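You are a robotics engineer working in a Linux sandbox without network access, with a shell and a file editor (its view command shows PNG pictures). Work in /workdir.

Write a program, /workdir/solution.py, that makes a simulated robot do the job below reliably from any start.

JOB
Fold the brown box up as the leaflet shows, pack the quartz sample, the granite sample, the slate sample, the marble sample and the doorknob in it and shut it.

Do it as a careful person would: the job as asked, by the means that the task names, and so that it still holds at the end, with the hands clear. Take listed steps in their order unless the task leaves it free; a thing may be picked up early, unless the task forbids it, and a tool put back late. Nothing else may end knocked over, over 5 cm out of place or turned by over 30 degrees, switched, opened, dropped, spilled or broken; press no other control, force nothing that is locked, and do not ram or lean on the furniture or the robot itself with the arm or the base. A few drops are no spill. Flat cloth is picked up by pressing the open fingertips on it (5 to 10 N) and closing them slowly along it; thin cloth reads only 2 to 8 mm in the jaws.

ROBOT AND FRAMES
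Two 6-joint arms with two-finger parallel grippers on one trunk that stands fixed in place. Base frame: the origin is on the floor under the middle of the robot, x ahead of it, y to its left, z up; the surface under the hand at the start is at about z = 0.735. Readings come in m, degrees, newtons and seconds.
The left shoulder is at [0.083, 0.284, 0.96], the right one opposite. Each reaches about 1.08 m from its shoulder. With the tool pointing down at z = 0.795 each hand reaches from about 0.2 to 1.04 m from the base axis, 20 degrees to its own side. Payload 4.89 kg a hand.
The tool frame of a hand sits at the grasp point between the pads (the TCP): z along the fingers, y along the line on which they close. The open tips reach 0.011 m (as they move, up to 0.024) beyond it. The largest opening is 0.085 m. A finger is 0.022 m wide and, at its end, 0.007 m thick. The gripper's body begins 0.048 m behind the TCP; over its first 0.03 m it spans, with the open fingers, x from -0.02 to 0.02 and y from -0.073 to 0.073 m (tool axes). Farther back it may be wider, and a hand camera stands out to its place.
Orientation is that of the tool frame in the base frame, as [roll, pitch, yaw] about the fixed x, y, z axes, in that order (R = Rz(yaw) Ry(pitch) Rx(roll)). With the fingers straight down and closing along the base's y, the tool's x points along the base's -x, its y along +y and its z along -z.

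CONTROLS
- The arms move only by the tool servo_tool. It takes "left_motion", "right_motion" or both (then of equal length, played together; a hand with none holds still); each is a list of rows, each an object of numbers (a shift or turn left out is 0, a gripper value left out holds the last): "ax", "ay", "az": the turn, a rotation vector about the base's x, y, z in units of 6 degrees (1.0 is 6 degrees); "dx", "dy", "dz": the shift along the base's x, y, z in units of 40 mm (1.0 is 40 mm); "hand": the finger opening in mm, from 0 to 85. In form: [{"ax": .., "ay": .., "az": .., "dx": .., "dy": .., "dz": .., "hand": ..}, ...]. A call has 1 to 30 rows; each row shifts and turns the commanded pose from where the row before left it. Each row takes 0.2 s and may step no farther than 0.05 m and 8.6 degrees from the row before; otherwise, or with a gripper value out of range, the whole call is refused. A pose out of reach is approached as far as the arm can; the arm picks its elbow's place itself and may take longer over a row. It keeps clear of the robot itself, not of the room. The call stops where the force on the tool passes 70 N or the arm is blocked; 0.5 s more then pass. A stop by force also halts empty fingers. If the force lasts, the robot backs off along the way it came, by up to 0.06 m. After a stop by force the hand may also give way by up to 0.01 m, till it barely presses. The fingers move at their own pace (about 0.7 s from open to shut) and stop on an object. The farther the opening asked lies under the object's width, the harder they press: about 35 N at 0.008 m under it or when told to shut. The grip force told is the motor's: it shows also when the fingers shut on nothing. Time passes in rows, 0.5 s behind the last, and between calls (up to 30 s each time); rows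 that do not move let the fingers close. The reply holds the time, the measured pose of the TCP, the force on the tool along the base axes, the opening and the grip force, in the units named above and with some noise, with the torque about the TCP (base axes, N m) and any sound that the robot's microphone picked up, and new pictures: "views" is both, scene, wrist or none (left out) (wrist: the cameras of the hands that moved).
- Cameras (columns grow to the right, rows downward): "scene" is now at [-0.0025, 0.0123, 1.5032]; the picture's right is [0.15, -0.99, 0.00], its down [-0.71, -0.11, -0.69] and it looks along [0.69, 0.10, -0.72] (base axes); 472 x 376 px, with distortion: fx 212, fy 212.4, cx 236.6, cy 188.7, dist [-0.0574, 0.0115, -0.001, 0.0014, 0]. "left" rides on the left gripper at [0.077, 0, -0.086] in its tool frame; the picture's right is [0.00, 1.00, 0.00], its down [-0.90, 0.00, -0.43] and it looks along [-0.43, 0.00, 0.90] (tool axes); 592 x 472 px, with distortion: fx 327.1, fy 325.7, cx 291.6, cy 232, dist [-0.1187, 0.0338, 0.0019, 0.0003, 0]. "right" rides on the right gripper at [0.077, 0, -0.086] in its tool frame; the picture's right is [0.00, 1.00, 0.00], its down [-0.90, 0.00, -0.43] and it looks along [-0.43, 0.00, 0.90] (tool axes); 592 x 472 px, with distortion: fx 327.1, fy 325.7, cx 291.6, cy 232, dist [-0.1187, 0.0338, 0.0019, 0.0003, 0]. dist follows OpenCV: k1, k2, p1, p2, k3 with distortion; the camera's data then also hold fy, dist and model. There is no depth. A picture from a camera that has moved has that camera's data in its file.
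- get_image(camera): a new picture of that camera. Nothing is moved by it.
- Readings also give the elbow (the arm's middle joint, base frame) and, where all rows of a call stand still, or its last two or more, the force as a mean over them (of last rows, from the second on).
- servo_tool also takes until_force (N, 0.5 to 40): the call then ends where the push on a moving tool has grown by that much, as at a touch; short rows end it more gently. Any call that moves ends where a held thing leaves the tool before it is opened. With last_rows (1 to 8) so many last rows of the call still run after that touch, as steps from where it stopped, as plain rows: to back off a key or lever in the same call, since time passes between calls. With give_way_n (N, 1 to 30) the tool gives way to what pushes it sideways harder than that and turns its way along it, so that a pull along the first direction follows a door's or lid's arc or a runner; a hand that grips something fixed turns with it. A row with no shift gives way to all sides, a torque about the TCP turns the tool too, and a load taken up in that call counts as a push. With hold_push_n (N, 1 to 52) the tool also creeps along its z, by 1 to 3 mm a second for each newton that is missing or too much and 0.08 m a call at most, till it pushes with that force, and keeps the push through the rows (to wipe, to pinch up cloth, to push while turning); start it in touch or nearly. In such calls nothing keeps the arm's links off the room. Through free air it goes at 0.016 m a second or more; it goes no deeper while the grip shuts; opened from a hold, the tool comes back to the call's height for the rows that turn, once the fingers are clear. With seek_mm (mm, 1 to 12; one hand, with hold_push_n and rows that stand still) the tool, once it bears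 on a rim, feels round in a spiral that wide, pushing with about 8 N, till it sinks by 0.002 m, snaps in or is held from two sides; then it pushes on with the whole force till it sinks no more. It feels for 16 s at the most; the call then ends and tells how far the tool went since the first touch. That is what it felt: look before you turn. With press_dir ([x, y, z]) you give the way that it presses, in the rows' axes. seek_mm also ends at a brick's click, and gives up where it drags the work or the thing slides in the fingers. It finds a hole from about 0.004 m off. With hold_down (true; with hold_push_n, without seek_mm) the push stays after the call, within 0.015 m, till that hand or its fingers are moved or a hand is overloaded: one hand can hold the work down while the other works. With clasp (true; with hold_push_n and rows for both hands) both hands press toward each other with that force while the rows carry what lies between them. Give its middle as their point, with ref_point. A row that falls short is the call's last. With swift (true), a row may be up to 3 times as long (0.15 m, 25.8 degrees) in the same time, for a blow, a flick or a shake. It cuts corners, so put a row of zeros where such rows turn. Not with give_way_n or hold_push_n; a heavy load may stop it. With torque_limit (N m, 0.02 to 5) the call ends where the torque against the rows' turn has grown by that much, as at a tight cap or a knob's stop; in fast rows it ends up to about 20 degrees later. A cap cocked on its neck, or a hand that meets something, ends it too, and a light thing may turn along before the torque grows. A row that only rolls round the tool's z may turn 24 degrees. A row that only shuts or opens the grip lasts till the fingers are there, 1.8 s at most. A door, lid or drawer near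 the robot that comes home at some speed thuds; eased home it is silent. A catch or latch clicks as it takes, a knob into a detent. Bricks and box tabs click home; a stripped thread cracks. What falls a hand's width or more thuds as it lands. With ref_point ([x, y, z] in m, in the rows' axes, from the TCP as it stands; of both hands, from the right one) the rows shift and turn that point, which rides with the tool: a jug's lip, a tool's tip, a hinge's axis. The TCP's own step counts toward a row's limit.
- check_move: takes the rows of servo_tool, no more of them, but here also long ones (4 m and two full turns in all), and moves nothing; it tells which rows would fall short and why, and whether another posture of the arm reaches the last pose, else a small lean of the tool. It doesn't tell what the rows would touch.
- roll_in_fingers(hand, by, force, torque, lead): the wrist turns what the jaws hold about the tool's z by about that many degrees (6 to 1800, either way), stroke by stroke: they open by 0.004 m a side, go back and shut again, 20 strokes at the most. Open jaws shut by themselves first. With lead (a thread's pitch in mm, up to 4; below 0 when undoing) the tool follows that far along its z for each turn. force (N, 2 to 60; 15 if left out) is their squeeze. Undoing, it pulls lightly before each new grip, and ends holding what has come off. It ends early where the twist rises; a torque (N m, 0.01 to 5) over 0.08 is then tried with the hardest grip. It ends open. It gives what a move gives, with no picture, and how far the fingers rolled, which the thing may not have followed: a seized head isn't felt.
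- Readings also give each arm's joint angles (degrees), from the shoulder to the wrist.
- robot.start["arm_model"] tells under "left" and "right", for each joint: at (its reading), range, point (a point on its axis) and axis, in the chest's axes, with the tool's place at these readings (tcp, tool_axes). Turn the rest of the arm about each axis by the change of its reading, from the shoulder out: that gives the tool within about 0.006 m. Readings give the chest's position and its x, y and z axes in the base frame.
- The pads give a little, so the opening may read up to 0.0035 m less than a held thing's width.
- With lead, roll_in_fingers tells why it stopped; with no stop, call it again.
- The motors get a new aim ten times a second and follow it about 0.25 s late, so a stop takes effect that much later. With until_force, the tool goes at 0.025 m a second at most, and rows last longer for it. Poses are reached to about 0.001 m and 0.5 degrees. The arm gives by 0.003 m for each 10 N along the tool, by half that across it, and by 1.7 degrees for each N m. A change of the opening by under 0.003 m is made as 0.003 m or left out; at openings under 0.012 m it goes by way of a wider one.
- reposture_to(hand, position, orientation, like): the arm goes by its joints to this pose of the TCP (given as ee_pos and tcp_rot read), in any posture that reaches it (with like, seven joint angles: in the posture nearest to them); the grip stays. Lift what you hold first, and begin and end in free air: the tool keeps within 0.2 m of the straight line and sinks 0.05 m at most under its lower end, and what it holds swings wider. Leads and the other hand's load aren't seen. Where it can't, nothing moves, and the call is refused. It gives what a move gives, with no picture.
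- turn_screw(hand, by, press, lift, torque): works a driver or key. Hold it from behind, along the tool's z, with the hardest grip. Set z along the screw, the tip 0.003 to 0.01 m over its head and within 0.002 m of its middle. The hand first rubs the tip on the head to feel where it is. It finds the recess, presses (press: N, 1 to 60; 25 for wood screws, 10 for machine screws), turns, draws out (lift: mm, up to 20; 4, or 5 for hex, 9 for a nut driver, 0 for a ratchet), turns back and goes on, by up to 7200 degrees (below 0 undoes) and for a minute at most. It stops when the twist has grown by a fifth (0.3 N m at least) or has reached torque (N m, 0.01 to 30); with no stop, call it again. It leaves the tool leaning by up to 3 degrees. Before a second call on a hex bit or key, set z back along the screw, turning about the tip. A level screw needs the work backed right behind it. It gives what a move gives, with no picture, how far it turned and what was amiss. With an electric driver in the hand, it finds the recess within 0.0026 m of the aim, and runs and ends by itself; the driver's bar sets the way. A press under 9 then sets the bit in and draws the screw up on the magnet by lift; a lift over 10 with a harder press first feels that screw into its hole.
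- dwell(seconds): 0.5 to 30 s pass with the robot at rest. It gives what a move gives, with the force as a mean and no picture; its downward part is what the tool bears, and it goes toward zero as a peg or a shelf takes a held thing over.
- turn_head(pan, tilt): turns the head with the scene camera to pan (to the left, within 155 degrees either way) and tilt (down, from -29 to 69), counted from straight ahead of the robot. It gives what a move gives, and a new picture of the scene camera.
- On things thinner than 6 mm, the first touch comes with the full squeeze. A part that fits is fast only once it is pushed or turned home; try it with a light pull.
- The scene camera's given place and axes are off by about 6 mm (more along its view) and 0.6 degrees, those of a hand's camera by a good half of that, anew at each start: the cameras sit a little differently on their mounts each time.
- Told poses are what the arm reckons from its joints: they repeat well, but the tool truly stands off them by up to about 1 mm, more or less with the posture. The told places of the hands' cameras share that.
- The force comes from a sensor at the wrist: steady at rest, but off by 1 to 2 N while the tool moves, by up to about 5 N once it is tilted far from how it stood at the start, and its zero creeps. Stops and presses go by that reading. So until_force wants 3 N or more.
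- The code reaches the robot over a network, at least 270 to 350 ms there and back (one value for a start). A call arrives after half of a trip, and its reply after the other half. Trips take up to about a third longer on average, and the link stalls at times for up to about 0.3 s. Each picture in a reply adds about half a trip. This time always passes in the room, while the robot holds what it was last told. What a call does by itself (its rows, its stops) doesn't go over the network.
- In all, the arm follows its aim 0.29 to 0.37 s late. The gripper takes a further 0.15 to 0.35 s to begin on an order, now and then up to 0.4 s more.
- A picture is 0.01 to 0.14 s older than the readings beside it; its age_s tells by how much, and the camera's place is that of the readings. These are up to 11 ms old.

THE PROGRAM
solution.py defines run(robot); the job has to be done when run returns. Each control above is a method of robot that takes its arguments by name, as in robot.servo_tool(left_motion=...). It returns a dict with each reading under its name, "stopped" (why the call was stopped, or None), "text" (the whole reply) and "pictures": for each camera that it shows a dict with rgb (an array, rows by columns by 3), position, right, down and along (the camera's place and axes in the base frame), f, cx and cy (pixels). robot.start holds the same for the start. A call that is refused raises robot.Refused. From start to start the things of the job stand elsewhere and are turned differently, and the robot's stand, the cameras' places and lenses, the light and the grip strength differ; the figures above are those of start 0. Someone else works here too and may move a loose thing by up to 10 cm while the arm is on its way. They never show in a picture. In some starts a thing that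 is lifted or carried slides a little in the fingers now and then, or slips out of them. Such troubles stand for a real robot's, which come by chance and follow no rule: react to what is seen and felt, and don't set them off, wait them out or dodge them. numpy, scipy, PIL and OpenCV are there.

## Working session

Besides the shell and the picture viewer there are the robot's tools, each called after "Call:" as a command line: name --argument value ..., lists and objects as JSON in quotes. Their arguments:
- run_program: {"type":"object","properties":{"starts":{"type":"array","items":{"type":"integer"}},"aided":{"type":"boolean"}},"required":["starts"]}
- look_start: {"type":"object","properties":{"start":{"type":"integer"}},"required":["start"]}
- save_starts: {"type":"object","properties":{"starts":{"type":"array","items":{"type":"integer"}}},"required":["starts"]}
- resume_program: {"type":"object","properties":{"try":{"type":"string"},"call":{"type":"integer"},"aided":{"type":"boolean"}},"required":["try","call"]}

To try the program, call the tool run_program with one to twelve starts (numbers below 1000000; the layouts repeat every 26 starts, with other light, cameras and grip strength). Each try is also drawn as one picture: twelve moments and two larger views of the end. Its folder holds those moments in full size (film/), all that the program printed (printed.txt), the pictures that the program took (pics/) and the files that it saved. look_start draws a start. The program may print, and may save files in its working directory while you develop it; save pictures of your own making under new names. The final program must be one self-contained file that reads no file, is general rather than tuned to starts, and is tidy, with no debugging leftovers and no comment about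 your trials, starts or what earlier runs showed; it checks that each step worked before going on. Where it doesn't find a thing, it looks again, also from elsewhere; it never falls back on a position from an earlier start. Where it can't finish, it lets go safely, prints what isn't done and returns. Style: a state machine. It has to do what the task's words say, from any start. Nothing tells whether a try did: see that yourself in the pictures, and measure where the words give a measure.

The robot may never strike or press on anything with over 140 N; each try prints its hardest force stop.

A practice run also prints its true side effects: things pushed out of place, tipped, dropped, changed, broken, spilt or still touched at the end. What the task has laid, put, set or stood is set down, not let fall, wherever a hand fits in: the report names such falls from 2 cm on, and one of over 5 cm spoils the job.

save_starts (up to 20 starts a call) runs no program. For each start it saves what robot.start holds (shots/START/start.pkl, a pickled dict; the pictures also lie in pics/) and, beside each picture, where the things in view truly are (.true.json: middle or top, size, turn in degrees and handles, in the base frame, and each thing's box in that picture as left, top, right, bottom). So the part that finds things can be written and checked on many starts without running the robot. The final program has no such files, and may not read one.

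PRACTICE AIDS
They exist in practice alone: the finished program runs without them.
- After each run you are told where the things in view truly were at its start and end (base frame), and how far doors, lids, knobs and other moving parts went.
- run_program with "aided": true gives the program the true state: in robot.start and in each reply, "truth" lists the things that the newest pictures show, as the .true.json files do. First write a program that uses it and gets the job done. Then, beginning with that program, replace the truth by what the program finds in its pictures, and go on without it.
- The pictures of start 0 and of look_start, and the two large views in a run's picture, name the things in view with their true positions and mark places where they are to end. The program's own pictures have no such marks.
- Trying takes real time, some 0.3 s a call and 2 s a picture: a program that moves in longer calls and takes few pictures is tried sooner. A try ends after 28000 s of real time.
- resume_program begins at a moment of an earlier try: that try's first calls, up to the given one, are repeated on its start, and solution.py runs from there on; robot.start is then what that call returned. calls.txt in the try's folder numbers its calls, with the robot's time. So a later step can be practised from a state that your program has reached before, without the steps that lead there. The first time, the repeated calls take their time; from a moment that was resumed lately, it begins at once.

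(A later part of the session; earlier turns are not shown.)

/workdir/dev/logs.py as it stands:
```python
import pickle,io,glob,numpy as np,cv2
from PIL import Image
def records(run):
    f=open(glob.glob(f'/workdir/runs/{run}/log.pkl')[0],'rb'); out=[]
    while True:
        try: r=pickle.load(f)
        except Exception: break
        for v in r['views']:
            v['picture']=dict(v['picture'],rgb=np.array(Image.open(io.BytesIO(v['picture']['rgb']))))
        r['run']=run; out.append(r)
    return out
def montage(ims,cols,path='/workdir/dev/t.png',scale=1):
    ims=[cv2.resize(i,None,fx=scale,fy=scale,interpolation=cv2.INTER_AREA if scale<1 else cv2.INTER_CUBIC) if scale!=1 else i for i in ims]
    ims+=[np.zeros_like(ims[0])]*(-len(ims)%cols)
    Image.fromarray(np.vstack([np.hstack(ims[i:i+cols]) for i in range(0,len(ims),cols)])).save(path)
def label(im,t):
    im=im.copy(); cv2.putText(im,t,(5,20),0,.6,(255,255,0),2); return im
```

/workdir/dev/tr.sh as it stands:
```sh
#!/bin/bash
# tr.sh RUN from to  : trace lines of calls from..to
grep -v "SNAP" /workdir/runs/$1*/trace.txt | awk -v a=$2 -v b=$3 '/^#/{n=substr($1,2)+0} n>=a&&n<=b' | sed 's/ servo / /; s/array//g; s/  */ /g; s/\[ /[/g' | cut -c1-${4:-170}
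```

```bash
cd /workdir && ls && cat dev/x1.py && dev/tr.sh 043_start24 0 60
```

```text
dev
pics
runs
shots
solution.py
start0
def tee():
    return [(k, (1000 * np.array(v['centre'][:2])).round()) for k, v in D.new.items() if 'tee' in k]
def free_blank(self):
    D.state='free_blank'; hands=self.hands
    def snap(p=None,h='left'):
        v=self.view(h,p); rec('pic',[v],frame=tuple(hands.frame)); tr('TEE', tee())
    look=Pose(vec(85,190,100),leaning(yaw=-90),85)
    snap(look)
    self.hold('right', Pose(vec(0, -10, 9), leaning(back=25, right=20), 80))
    p=Pose(vec(73,170,70),leaning(back=10,yaw=-90),0)
    with self.attempt():
        hands.go('left',p)
        hands.go('left', at_height(p, 14))
        hands.go('left', at_height(p, 1), touch=3.5, step=3)
        p=hands.pose('left')
        for k in range(1,7):
            ok=hands.go('left',shifted(p,v=22*k),step=5,rest=2,touch=22)
            if k in (1,2,3,4): snap()
            if not ok: break
        hands.rise('left',90)
    snap(look)
    for k in range(2):
        with self.attempt():
            self.drag_box(-105, Frame(*hands.frame.to_base(-45 * X)[:2], hands.frame.yaw))
        snap(look)
    raise Stop
Job.free_blank=free_blank
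#1 picture x1 left | 
 EYES calibrate True f0.38 [702. 201.3 -30.2] err[4.3 -3.4 0.3] cpu 0.9
 EYES find_blank True f0.38 [702. 201.3 -30.2] err[4.3 -3.4 0.3] cpu 1.5
 EYES find_edge True 551.1622164493599 cpu 0.0
#2 t5 survey R[127.6 -260.7 250. ] f[-0.1 -0.2 -0.2] w85.2 | b[-5.3 0.8] -0.5
#3 picture x1 right | 
 EYES things :[804.6 -112.5 -0.1] s1 z8 f0.36 doo[2.6 1.5]; :[650.4 -167.3 8.1] s0 z8 f0.32 qua[3.4 3.7]; :[734.8 -155.4 8.4] s0 z8 f0.27 sla[2.8 3.6]; :[725.2 -89.6 8. ]
#4 t10 place_blank R[108.2 -366. 200.4] f[-0.2 -0. -0.1] w85.2 | b[-5.3 0.8] -0.5
#5 t12 place_blank L[18. 60.6 249.2] f[-0.8 -0.1 -0.2] w0.0 | b[-5.3 1. ] -0.4
#6 picture x1 left | 
 EYES calibrate True f0.38 [699.8 199.2 -30.3] err[1.9 -5.7 0.3] cpu 0.5
 EYES find_blank True f0.38 [699.8 199.2 -30.3] err[1.9 -5.7 0.3] cpu 1.0
 EYES find_edge True 554.1622164493599 cpu 0.0
 EYES cloth_on_blank [126. 234.] [] cpu 0.0
#7 t18 free_blank L[85. 189.9 99.5] f[-0.2 -0.5 0.3] w85.2 | b[-4.4 3.8] -0.2
#8 picture x1 left | 
TEE []
#9 t23 free_blank R[0.3 -10.6 15.2] f[0.6 -3.8 8.9] w81.9 | b[-6.4 9.2] 0.1
#10 t25 free_blank R[1.8 -11.3 -0.4] f[3.1 -9.1 30.8] w80.1 | b[-11.1 17.6] -0.2
#11 t28 free_blank L[72.4 169.8 69.7] f[-0.8 1. 1.5] w0.0 | b[-11.2 17.8] -0.2
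#12 t30 free_blank L[72.9 169.7 13.8] f[-0.3 1.1 1.4] w0.0 | b[-11.3 18.1] -0.1
#13 t32 free_blank L[73.4 169.7 4.9] f[-0.7 1.1 2.2] w0.0 | b[-11.4 18.3] -0.2 stopped in row 5 (left hand): the force on the tool changed by as much as was asked; the co
#14 t34 free_blank L[72.3 191.7 5.1] f[-0.6 0.4 2.1] w0.0 | b[-11.4 18.3] -0.2
#15 picture x1 left | 
TEE []
#16 t38 free_blank L[73.1 213.3 5.4] f[-0.7 -0.2 1.9] w0.0 | b[-11.6 18.4] -0.2
#17 picture x1 left | 
TEE []
#18 t41 free_blank L[72.2 235.3 5.5] f[-0.4 -1.4 4.3] w0.0 | b[-11.6 18.3] -0.3
#19 picture x1 left | 
TEE []
#20 t45 free_blank L[71.5 252.4 5.7] f[-4.5 -14. 7.4] w0.0 | b[-11.7 20.6] -0.3
#21 picture x1 left | 
TEE []
#22 t48 free_blank L[71.9 269.1 6.4] f[-5.9 -25.7 9. ] w0.0 | b[-9.6 32.5] -0.0
#23 t50 free_blank L[71.7 279.2 6.7] f[-2.4 -5.4 5.9] w0.0 | b[-7.7 42.7] 0.4 stopped in row 5 (left hand): the force on the tool changed by as much as was asked; the com
#24 t52 free_blank L[71.6 280.8 88.8] f[-0.2 0.6 0.7] w0.0 | b[-7.7 42.7] 0.5
#25 t54 free_blank L[85. 189.5 99.6] f[-0.3 0.3 -0.6] w84.8 | b[-8. 42.5] 0.6
#26 picture x1 left | 
TEE []
#27 t56 free_blank R[-2. -3.3 83.3] f[-1.4 -0.4 -0.5] w80.4 | b[-7.8 40.3] 0.5
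#28 t61 free_blank L[9.7 203.7 7.2] f[-0.8 0.6 0.7] w0.0 R[11.3 -104.3 7.7] f[0.1 1.1 3.6] w0.0 | b[-7.7 39.9] 0.3
#29 t65 free_blank L[-42.2 204.7 4. ] f[3.3 2.1 10.4] w0.0 R[-40.5 -104.1 7.3] f[3.3 -1.1 8.9] w0.0 | b[-58.9 41.1] 0.5
#30 t67 free_blank L[1.7 203.9 75.7] f[-0.4 1.1 0.5] w0.0 | b[-14.1 41.2] 0.6
#31 t69 free_blank R[3. -104.8 73.9] f[-0.7 0.5 -0.3] w0.0 | b[-14.4 40.7] 0.6
#32 t72 free_blank L[83.9 189.1 100.5] f[-0.7 0. -0.2] w84.8 | b[-14.4 40.7] 0.6
#33 picture x1 left | 
TEE []
#34 t77 free_blank L[10.7 205.3 7.4] f[-0.5 0.9 0.9] w0.0 R[9.8 -104.6 7.6] f[-1.8 -1.7 4.1] w0.0 | b[-14.6 40.8] 0.6
#35 t81 free_blank L[-39.4 205.7 4. ] f[3. 2.2 10.4] w0.0 R[-41.4 -104.6 7.1] f[3.7 -1.6 9.9] w0.0 | b[-64.3 41.4] 0.9
#36 t83 free_blank L[3.1 204.6 75.4] f[-0.6 0.2 0.4] w0.0 | b[-19.1 41.4] 0.8
#37 t85 free_blank R[1.7 -104.6 74.5] f[-1.3 -0.5 -0.6] w0.0 | b[-19.9 41. ] 0.7
#38 t88 free_blank L[85.4 190.3 99.4] f[-0.6 0.1 0.1] w84.8 | b[-19.9 40.9] 0.7
#39 picture x1 left | 
TEE []
PRINT END t88 n39 {}
```

```bash
cd /workdir; wc -l dev/src/*.py
```

```text
  142 dev/src/a_base.py
  202 dev/src/b_hands.py
  537 dev/src/c_vision.py
  248 dev/src/d_moves.py
  605 dev/src/e_job.py
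 1734 total
```

```bash
cd /workdir && python3 dev/pics.py 043_start24 && cp dev/t.png dev/t24.png && python3 dev/pics.py 043_start22 && cp dev/t.png dev/t22.png; dev/tr.sh 043_start22 8 60; cat dev/pics.py
```

```text
#10 picture x3 left | 
 EYES calibrate True f0.36 [810. 240.1 -11.5] err[-5. 1.1 -0.1] cpu 0.5
 EYES find_blank True f0.36 [810. 240.1 -11.5] err[-5. 1.1 -0.1] cpu 1.0
 EYES find_edge False 594.8085004411723 cpu 0.0
 EYES cloth_on_blank [126. 196.] [[1.016, 0.354, 0.768]] cpu 0.0
#11 t19 free_blank L[84.7 190.4 99.8] f[-0.4 -0.3 0.4] w85.1 | b[5.1 -0.1] 0.1
#14 picture x3 left | 
TEE []
#15 t24 free_blank R[0.9 -11.4 15.9] f[4.7 -1.9 7.8] w81.7 | fs=3 b[4.1 3.3] 1.1
#16 t26 free_blank R[3.4 -12.1 -1.8] f[6.4 -7.2 29.8] w80.2 | b[-2.3 14.3] 1.9
#17 t29 free_blank L[72.6 170.3 69.6] f[-0.4 0.1 0.1] w0.0 | b[-2.3 14.3] 1.9
#18 t31 free_blank L[72.1 169.8 13.5] f[-0.3 0.4 0.6] w0.0 | b[-2.4 14.5] 1.9
#19 t33 free_blank L[72.7 170.2 7.2] f[-0.9 0.1 1.7] w0.0 | fs=3 b[-2.4 14.5] 1.9 stopped in row 5 (left hand): the force on the tool changed by as much as was asked; the
#20 t35 free_blank L[72.8 192.2 7.1] f[-0.2 -0.2 0. ] w0.0 | fs=3 b[-2.4 14.7] 1.9
#24 picture x4 left | fs=3
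TEE []
#25 t40 free_blank L[72.8 213.1 7.1] f[-0.1 -4.5 0.7] w0.0 | fs=3 b[-2.5 15. ] 2.1
#29 picture x4 left | fs=3
TEE []
#30 t45 free_blank L[72.5 234.1 8.5] f[-2.1 -6.3 3.9] w0.0 | fs=3 b[-3.3 18.5] 2.4
#33 picture x3 left | fs=3
TEE []
#34 t49 free_blank L[72.7 251.2 8.5] f[-4.6 -16.9 3.8] w0.0 | fs=3 b[-3.3 18.5] 2.4
#37 picture x3 left | fs=3
TEE []
#38 t54 free_blank L[72.5 272.9 8.2] f[-4.8 -17.8 4.2] w0.0 | fs=3 b[-3.1 18.5] 2.5
#39 t56 free_blank L[72.2 298.2 5.9] f[-5.3 -10.2 1.1] w0.0 | fs=3 b[-3.1 18.9] 2.2
#40 t58 free_blank L[72.5 298.2 89.3] f[-0.4 0. 0.1] w0.0 | fs=3 b[-3.1 19. ] 2.2
#41 t60 free_blank L[86.4 189.5 99.8] f[-0.6 0.2 0.2] w85.1 | fs=3 b[-3.1 19. ] 2.2
#44 picture x3 left | fs=3
TEE []
#45 t63 free_blank R[-1.3 -6. 80.5] f[2.6 1. 0.2] w80.6 | b[-3.2 17.4] 2.2
#46 t68 free_blank L[9.5 205.5 6. ] f[-0.7 -0. 0.6] w0.0 R[11. -105.2 7.4] f[2.3 1.2 1.1] w0.0 | b[-3.4 17.2] 2.2
#47 t72 free_blank L[-41.1 206.4 4.5] f[3.1 1.1 10.4] w0.0 R[-39.1 -105.1 6. ] f[5.9 0.3 10.1] w0.0 | b[-51.4 18. ] 2.9
#48 t74 free_blank L[1.6 205.6 73.9] f[-0.1 0.5 -0.7] w0.0 | b[-6.5 18. ] 2.8
#49 t75 free_blank R[3.5 -104.8 73.3] f[2.4 0.5 -0.1] w0.0 | b[-6.3 17.9] 2.8
#50 t79 free_blank L[86.1 190. 99.6] f[-0.3 0.3 0.5] w85.1 | b[-6. 17.9] 2.8
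#53 picture x3 left | 
TEE []
#54 t84 free_blank L[10.8 205.2 6.5] f[-0.4 0.3 -0.2] w0.0 R[9.6 -104.7 7.2] f[1.8 0.4 2. ] w0.0 | b[-6. 17.8] 2.7
#55 t88 free_blank L[-39.9 205.5 4.4] f[3.3 1.1 9.4] w0.0 R[-40. -105.5 5.9] f[6.2 -1.3 8.9] w0.0 | b[-52.2 18.1] 4.2
#56 t90 free_blank L[2.8 204.9 73.9] f[-0.1 0.4 0. ] w0.0 | b[-7.2 18.1] 4.2
#57 t92 free_blank R[2.2 -104.7 73.4] f[2.6 0.7 -0.1] w0.0 | b[-7.2 17.9] 4.0
#58 t95 free_blank L[85.5 189.6 99.4] f[-0.6 0.5 0.6] w85.1 | b[-7.2 17.9] 4.0
import sys; sys.path.insert(0,'/workdir/dev')
from logs import *
ims=[label((255*(r['views'][0]['picture']['rgb']/255.)**.8).astype(np.uint8),f"{run[:3]}:{r['n']}") for run in sys.argv[1:] for r in records(run) if r['kind']=='pic']
montage(ims,3,scale=1 if len(ims)<7 else .8)
```

View /workdir/dev/t24.png

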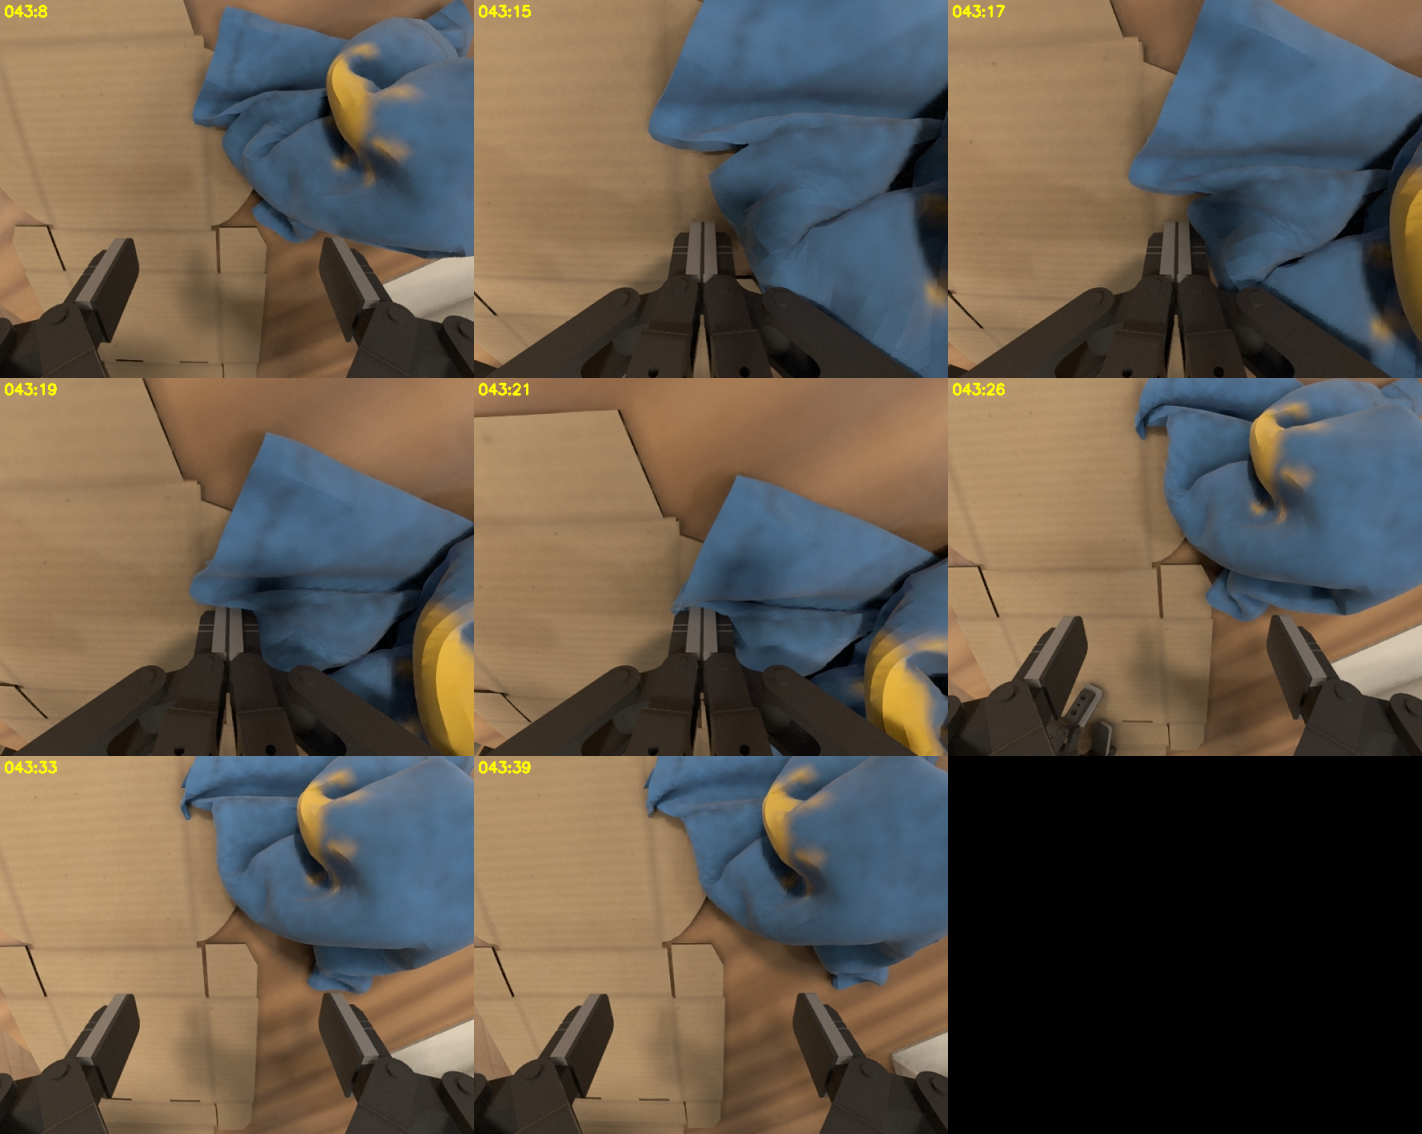

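View /workdir/dev/t22.png

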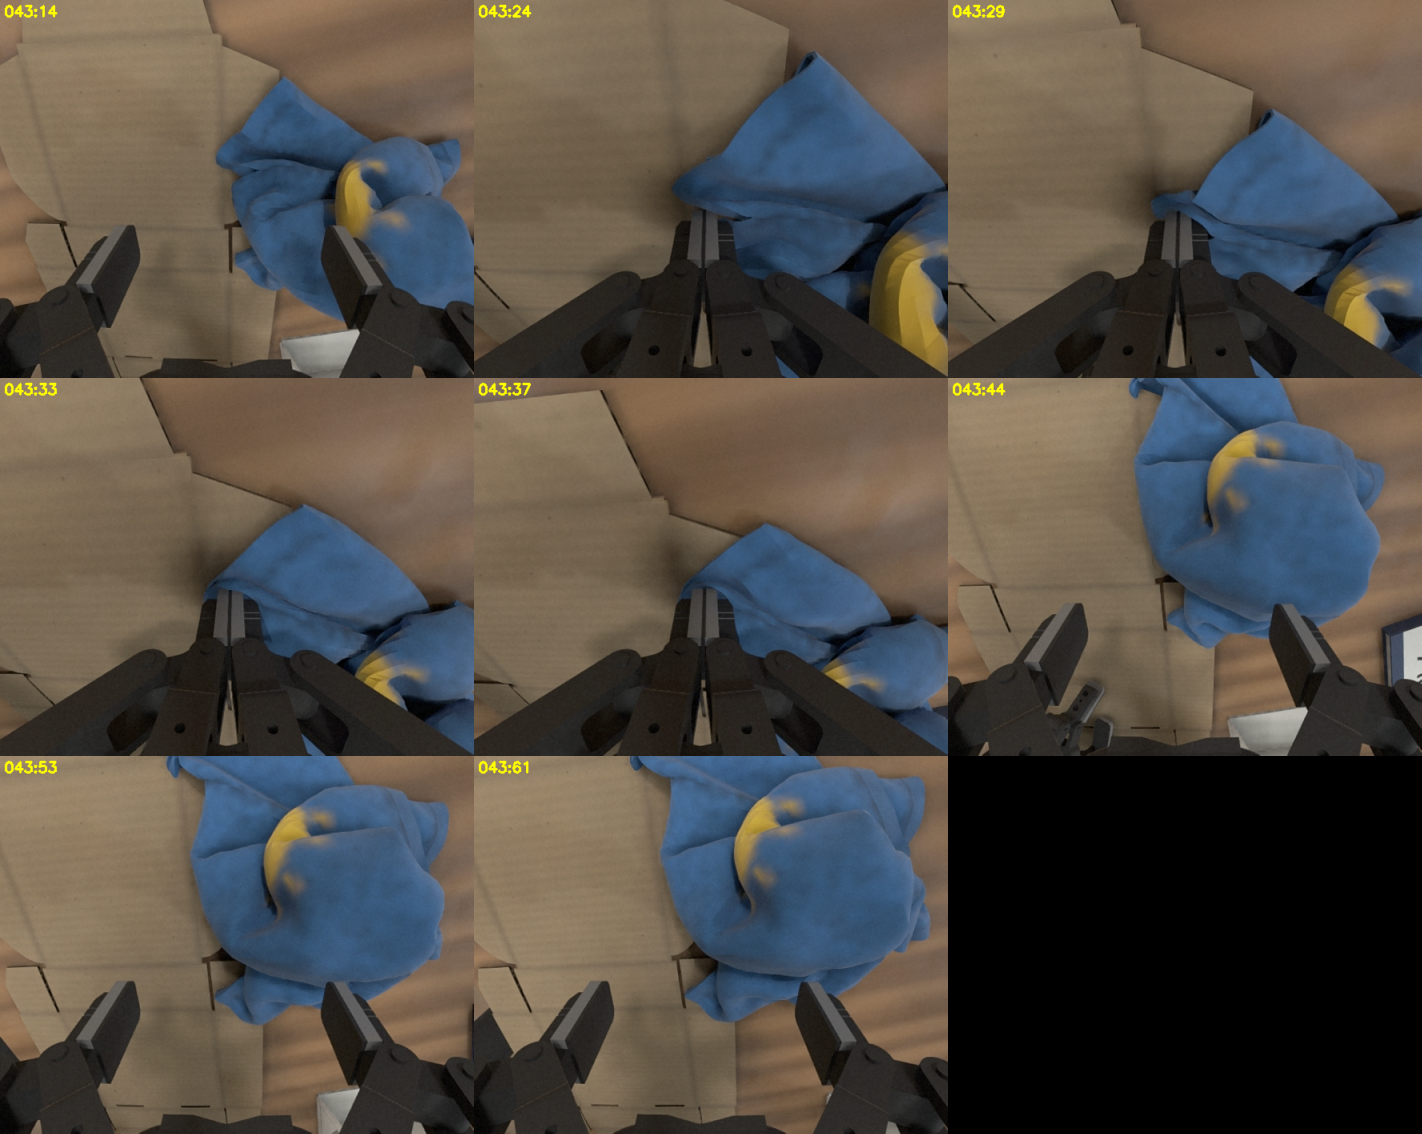

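```bash
cd /workdir && cat dev/logs.py; cat dev/vtest.py | head -80; cat dev/shim.py; cat dev/cl.py
```

```text
import pickle,io,glob,numpy as np,cv2
from PIL import Image
def records(run):
    f=open(glob.glob(f'/workdir/runs/{run}/log.pkl')[0],'rb'); out=[]
    while True:
        try: r=pickle.load(f)
        except Exception: break
        for v in r['views']:
            v['picture']=dict(v['picture'],rgb=np.array(Image.open(io.BytesIO(v['picture']['rgb']))))
        r['run']=run; out.append(r)
    return out
def montage(ims,cols,path='/workdir/dev/t.png',scale=1):
    ims=[cv2.resize(i,None,fx=scale,fy=scale,interpolation=cv2.INTER_AREA if scale<1 else cv2.INTER_CUBIC) if scale!=1 else i for i in ims]
    ims+=[np.zeros_like(ims[0])]*(-len(ims)%cols)
    Image.fromarray(np.vstack([np.hstack(ims[i:i+cols]) for i in range(0,len(ims),cols)])).save(path)
def label(im,t):
    im=im.copy(); cv2.putText(im,t,(5,20),0,.6,(255,255,0),2); return im
"""offline vision checks"""
import sys,time,json,glob; sys.path.insert(0,'/workdir/dev')
import numpy as np,cv2,types,vis
from logs import *
S=types.ModuleType('S'); exec(compile(''.join(open(f).read() for f in sorted(glob.glob('/workdir/dev/src/*.py'))),'src','exec'),S.__dict__)
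np.set_printoptions(precision=1,suppress=True,linewidth=200)
def mkview(v,eyes):
    w=S.View(v['hand'],dict(v['picture'],rgb=v['picture']['rgb'].astype(np.float32)),1000*v['reply'][v['hand']+'_opening'],eyes.mounts[v['hand']]); w.rgb=v['picture']['rgb']; return w
def shot(s,hand='left'):
    cam=vis.load(f'/workdir/shots/{s}/pics/000_{hand}.png'); return dict(hand=hand,picture=cam,reply={hand+'_opening':.085})
def draw(view,shape,k=2,im=None):
    if im is None:
        im=cv2.resize(view.rgb,None,fx=k,fy=k,interpolation=cv2.INTER_CUBIC); im=(255*(im/255.)**.75).astype(np.uint8)
    for cue,edges in shape:
        for p,s in zip(cue.lines(edges)[0],cue.support(edges)):
            c=(0,90,255) if s==0 else ((255,255,0) if s>0 else (255,0,255)) if cue is view.dashes else (0,255,0) if s>0 else (255,0,0)
            if np.abs(p).max()<2000: cv2.circle(im,(int(((p[0]+.5)*k-.5)*16),int(((p[1]+.5)*k-.5)*16)),14,c,-1,cv2.LINE_AA,4)
    return im
def drawbox(view,eyes,panels=None,k=2):
    return draw(view,S.laid(eyes.shape(view,panels or S.PANELS,eyes.frame,eyes.angles),eyes.frame),k=k)


# ================= DEV SHIM (never in the final program) =================
import pickle, io, copy, time
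from PIL import Image
TRUE_NAME = {'near side': 'left side', 'far side': 'right side', 'near front ear': 'left front ear', 'far front ear': 'right front ear',
             'near back ear': 'left back ear', 'far back ear': 'right back ear', 'near wing': 'left lid wing', 'far wing': 'right lid wing',
             'flap': 'lid flap', **{k: k for k in ('front wall', 'wall top', 'inner wall', 'back wall', 'lid')}}
SHORT = dict(zip(TRUE_NAME, 'ns fs nfe ffe nbe fbe nw fw fl F T I B lid'.split()))
PIVOT = {'back wall': (0, 81.6), 'front wall': (0, -81.6), 'near side': (-76.5, 0), 'far side': (76.5, 0), 'lid': (0, 129.7), 'flap': (0, 282.8),
         'near wing': (-72, 206.4), 'far wing': (72, 206.4)}
class D: truth = {}; new = {}; ang = {}; state = ''; n = 0; job = None; trace = None; log = None; last = None
def note(reply):
    if 'truth' in reply:
        D.new = {t['name']: t for t in reply['truth']}; D.truth.update(D.new)
        for k, v in TRUE_NAME.items():
            if 'brown box ' + v in D.new: D.ang[k] = D.new['brown box ' + v]['now']
def true_frame(lid_only=False):
    A, B = [], []
    for k, p in PIVOT.items():
        t = D.new.get('brown box ' + TRUE_NAME[k])
        on_lid = k in ('lid', 'flap', 'near wing', 'far wing')
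        if t is None or (lid_only and not on_lid and k != 'back wall'): continue
        if not lid_only and on_lid and (abs(D.ang.get('back wall', 0)) > 2 or abs(D.ang.get('lid', 0)) > 2): continue
        A.append(p); B.append(np.array(t['pivot'][:2]) * 1000)
    if not lid_only and 'brown box' in D.new: A.append((0, 0)); B.append(np.array(D.new['brown box']['centre'][:2]) * 1000)
    if len(A) < 2: return None
    A, B = np.array(A, float), np.array(B); a, b = A - A.mean(0), B - B.mean(0)
    yaw = np.degrees(np.arctan2((a[:, 0] * b[:, 1] - a[:, 1] * b[:, 0]).sum(), (a * b).sum()))
    c = B.mean(0) - turned(Z, yaw)[:2, :2] @ A.mean(0)
    return Frame(c[0], c[1], yaw)
def angs(names=None): return ' '.join(f"{SHORT[k]}={D.new['brown box ' + v]['now']:.0f}" for k, v in TRUE_NAME.items() if 'brown box ' + v in D.new and (k in names if names else abs(D.new['brown box ' + v]['now']) > 3))
def tr(*a):
    if D.trace is None: D.trace = open('trace.txt', 'w')
    print(*a, file=D.trace, flush=True)
def rec(kind, views, **k):
    if FAKE: return
    if D.log is None: D.log = open('log.pkl', 'wb')
    pickle.dump(dict(kind=kind, state=D.state, n=D.n, views=[v.raw for v in views], truth=D.new, all_truth=dict(D.truth), ang=dict(D.ang), **k), D.log); D.log.flush()
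_call = Hands.call
def call(self, control, **a):
    r = _call(self, control, **a); D.n += 1; note(r); D.last = r
    extra = [l.replace('the held thing left the tool; the commanded pose is now the measured one','LEFT')[:200] for l in r['text'].split('\n') if l and not l.startswith(('clock', 'left_', 'right_', 'chest', 'head', 'truth', 'pictures', 'left joints', 'right joints'))]
    hs = [h for h in HANDS if h + '_motion' in a]; f = true_frame()
    with np.printoptions(suppress=True, precision=1):
        tr(f"#{D.n} t{r['clock']:.0f} {D.state} {control[:5]}", *[f"{h[0].upper()}{self.frame.from_base(self.tcp(h)[0] + finger_reach(self.opening(h)) * self.tcp(h)[1][:, 2])} f{self.force(h)} w{self.opening(h):.1f}{'g' * int(self.grips(h))}" for h in hs],
           '|', angs(), '' if f is None else f"b{self.frame.from_base(vec(f.x, f.y, TABLE_Z))[:2]} {f.yaw - self.frame.yaw:.1f}", *extra)
    return r
Hands.call = call
class Cam:
    def __init__(self, robot): self.robot = robot
    def get_image(self, **k):
        r = self.robot.get_image(**k); D.n += 1; note(r); return r
_picture = Hands.picture
def picture(self, hand):
    robot, self.robot, n0 = self.robot, Cam(self.robot), D.n
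    try: D.pic = self.robot.get_image(camera=hand)['pictures'][hand] if FAKE else _picture(self, hand)
    finally: self.robot = robot
    tr(f'#{D.n} picture x{D.n - n0} {hand} |', angs())
    return D.pic
Hands.picture = picture
_view = View.__init__
def view_init(self, hand, picture, opening, mount):
    if FAKE: return
    _view(self, hand, picture, opening, mount); r = D.job.hands.reply
    p = dict(picture); b = io.BytesIO(); Image.fromarray(np.rint(p['rgb']).astype(np.uint8)).save(b, 'PNG', compress_level=1); p['rgb'] = b.getvalue()
    self.raw = dict(hand=hand, picture=p, reply={k: v for k, v in r.items() if k not in ('pictures', 'truth', 'text', 'arm_model')}, truth=D.new)
View.__init__ = view_init
def plain(x):
    if isinstance(x, Thing): return dict(solid=[i for i, s in enumerate(UPRIGHT + TOPPLED + LEANING) if s is x.solid][0], frame=tuple(map(float, x.frame)), floor=x.floor, fit=float(x.fit), look=list(map(float, x.look)))
    if isinstance(x, dict): return {k: plain(v) for k, v in x.items()}
    if isinstance(x, list): return [plain(v) for v in x]
    if isinstance(x, View): return None
    return x
def show(t, name=''):
    c = [(np.hypot(*(1000 * np.array(v['centre'][:2]) - t.frame[:2])), k) for k, v in D.truth.items() if k in THINGS]
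    err = f"{min(c)[1][:3]}{np.array(t.frame[:2]) - 1000 * np.array(D.truth[min(c)[1]]['centre'][:2])}" if c else ''
    return f"{name[:3]}:{np.array(t.frame)} s{plain(t)['solid']} z{t.floor:.0f} f{t.fit:.2f} {err};"
RealEyes = Eyes
def spy(kind):
    def f(self, *a):
        pre = dict(frame=self.frame and tuple(self.frame), angles=dict(self.angles), edge=self.edge, falls=list(self.falls), mounts=copy.deepcopy(self.mounts)); t0 = time.process_time()
        out = getattr(RealEyes, kind)(self, *a)
        if FAKE: return out
        tf = true_frame(kind == 'track' and a[2] is LID); views = a[0] if kind == 'calibrate' else [a[0]]
        rec(kind, views, pre=pre, args=[tuple(x) if isinstance(x, (dict, tuple)) and not isinstance(x, Thing) else plain(x) for x in a[1:]], frame=self.frame and tuple(self.frame), angles=dict(self.angles), true_frame=tf and tuple(tf), out=plain(out), fit=self.fit)
        with np.printoptions(suppress=True, precision=1):
            if kind == 'things': txt = ' '.join(show(t) for t in out)
            elif kind == 'contents': txt = ' '.join(f"{self.frame.from_base(vec(*t.frame[:2], 0))[:2]} {wrapped(t.frame.yaw - self.frame.yaw, 180):.0f} s{plain(t)['solid']} f{t.fit:.2f};" for t in out)
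            elif kind == 'closer': txt = out and show(out)
            elif kind == 'find_edge': txt = f'{out} {self.edge}'
            elif kind == 'cloth_on_blank': txt = f"{out} {[v['centre'] for k, v in D.truth.items() if 'shirt' in k]}"
            else:
                tru = lambda k: f"{D.new['brown box ' + TRUE_NAME[k]]['now']:.0f}" if 'brown box ' + TRUE_NAME[k] in D.new else '?'
                txt = f"{out} f{self.fit:.2f} {self.frame and np.array(self.frame)} err{tf and self.frame and np.array(self.frame) - tf} " + (' '.join(f'{SHORT[k]} {self.angles[k]:.0f}/{tru(k)}' for k in a[1]) if kind == 'track' else '')
            tr('   EYES', kind, txt, f'cpu {time.process_time() - t0:.1f}')
        return out
    return f
Eyes = type('Eyes', (RealEyes,), {k: spy(k) for k in ('find_blank', 'find_edge', 'cloth_on_blank', 'calibrate', 'track', 'things', 'contents', 'closer')})
class Stop(BaseException): pass
_print = print
def print(*a, **k):
    _print(*a, **k)
    if 'file' not in k and not FAKE: tr('PRINT', *a)
def wrap(name):
    f = getattr(Job, name)
    def g(self):
        D.state = name
        if name == STOP_AT: raise Stop
        if not FAKE:
            e = self.eyes
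            tr(f'== {name} n={D.n} SNAP', repr(dict(state=name, holder=self.holder, edge=e.edge and float(e.edge), goal_y=self.goal_y and float(self.goal_y), cloth=None if self.cloth is None else list(map(float, self.cloth)), frame=tuple(map(float, self.hands.frame)),
               angles={k: round(float(v), 1) for k, v in e.angles.items()}, things=plain(self.things), bent_to={k: float(v) for k, v in self.bent_to.items()}, visits=dict(self.visits), clicks=self.hands.clicks,
               told={k: float(v) for k, v in self.hands.told_opening.items()}, mounts={k: list(map(float, v)) for k, v in e.mounts.items()})))
        nxt = f(self)
        if VERBOSE: print(f"#{D.n} {name}->{nxt} t{self.hands.reply['clock']:.0f}", angs())
        return nxt
    setattr(Job, name, g)
for _n in Job.STEPS: wrap(_n)
USUAL = dict(pack=6, place_blank=2, fold_front_ears=2, fold_back_ears=2, fold_wings=2)
def run(robot):
    note(robot.start)
    job = D.job = Job(robot)
    if SNAP:
        job.state = SNAP['state']; D.n = SNAP.get('n', 0); job.holder = SNAP['holder']; job.eyes.edge = SNAP['edge']; job.goal_y = SNAP['goal_y']; job.cloth = SNAP['cloth']; job.hands.frame = job.eyes.frame = Frame(*SNAP['frame']); job.eyes.angles.update(SNAP['angles'])
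        job.things = {k: Thing(UPRIGHT[k == 'doorknob'], Frame(*v['frame']), v['floor'], v['fit'], np.array(v['look'])) for k, v in SNAP['things'].items()}; job.bent_to = SNAP['bent_to']; job.visits.update(SNAP['visits']); job.visits[job.state] -= 1
        job.hands.told_opening.update(SNAP['told']); job.hands.clicks = SNAP.get('clicks', 0); job.eyes.mounts = {k: np.array(v) for k, v in SNAP['mounts'].items()}
    job.STEPS = {k: k for k in Job.STEPS}
    try: job.run()
    except Stop: pass
    print('END', f"t{job.hands.reply['clock']:.0f}", f'n{D.n}', angs(), {k: v for k, v in job.visits.items() if v > USUAL.get(k, 1)})
import sys; sys.path.insert(0,'/workdir/dev')
from vtest import *
ims=[]
for run in sys.argv[1:]:
    row=[]
    for r in [r for r in records(run) if r['kind']=='cloth_on_blank'][:6]:
        e=S.Eyes(); e.mounts=r['pre']['mounts']; v=mkview(r['views'][0],e); e.frame=S.Frame(*r['frame']); c=r['out']
        im=v.rgb.copy()
        if c is not None: cv2.circle(im,tuple(v.project(e.frame.to_base(S.vec(*c,3))).astype(int).tolist()),2,(255,0,0),-1)
        row.append(label(im[130:330,250:500],f"{run[9:]}:{r['n']}"))
    ims+=row+[row[0]*0]*(6-len(row))
montage(ims,6,scale=1.3)
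```

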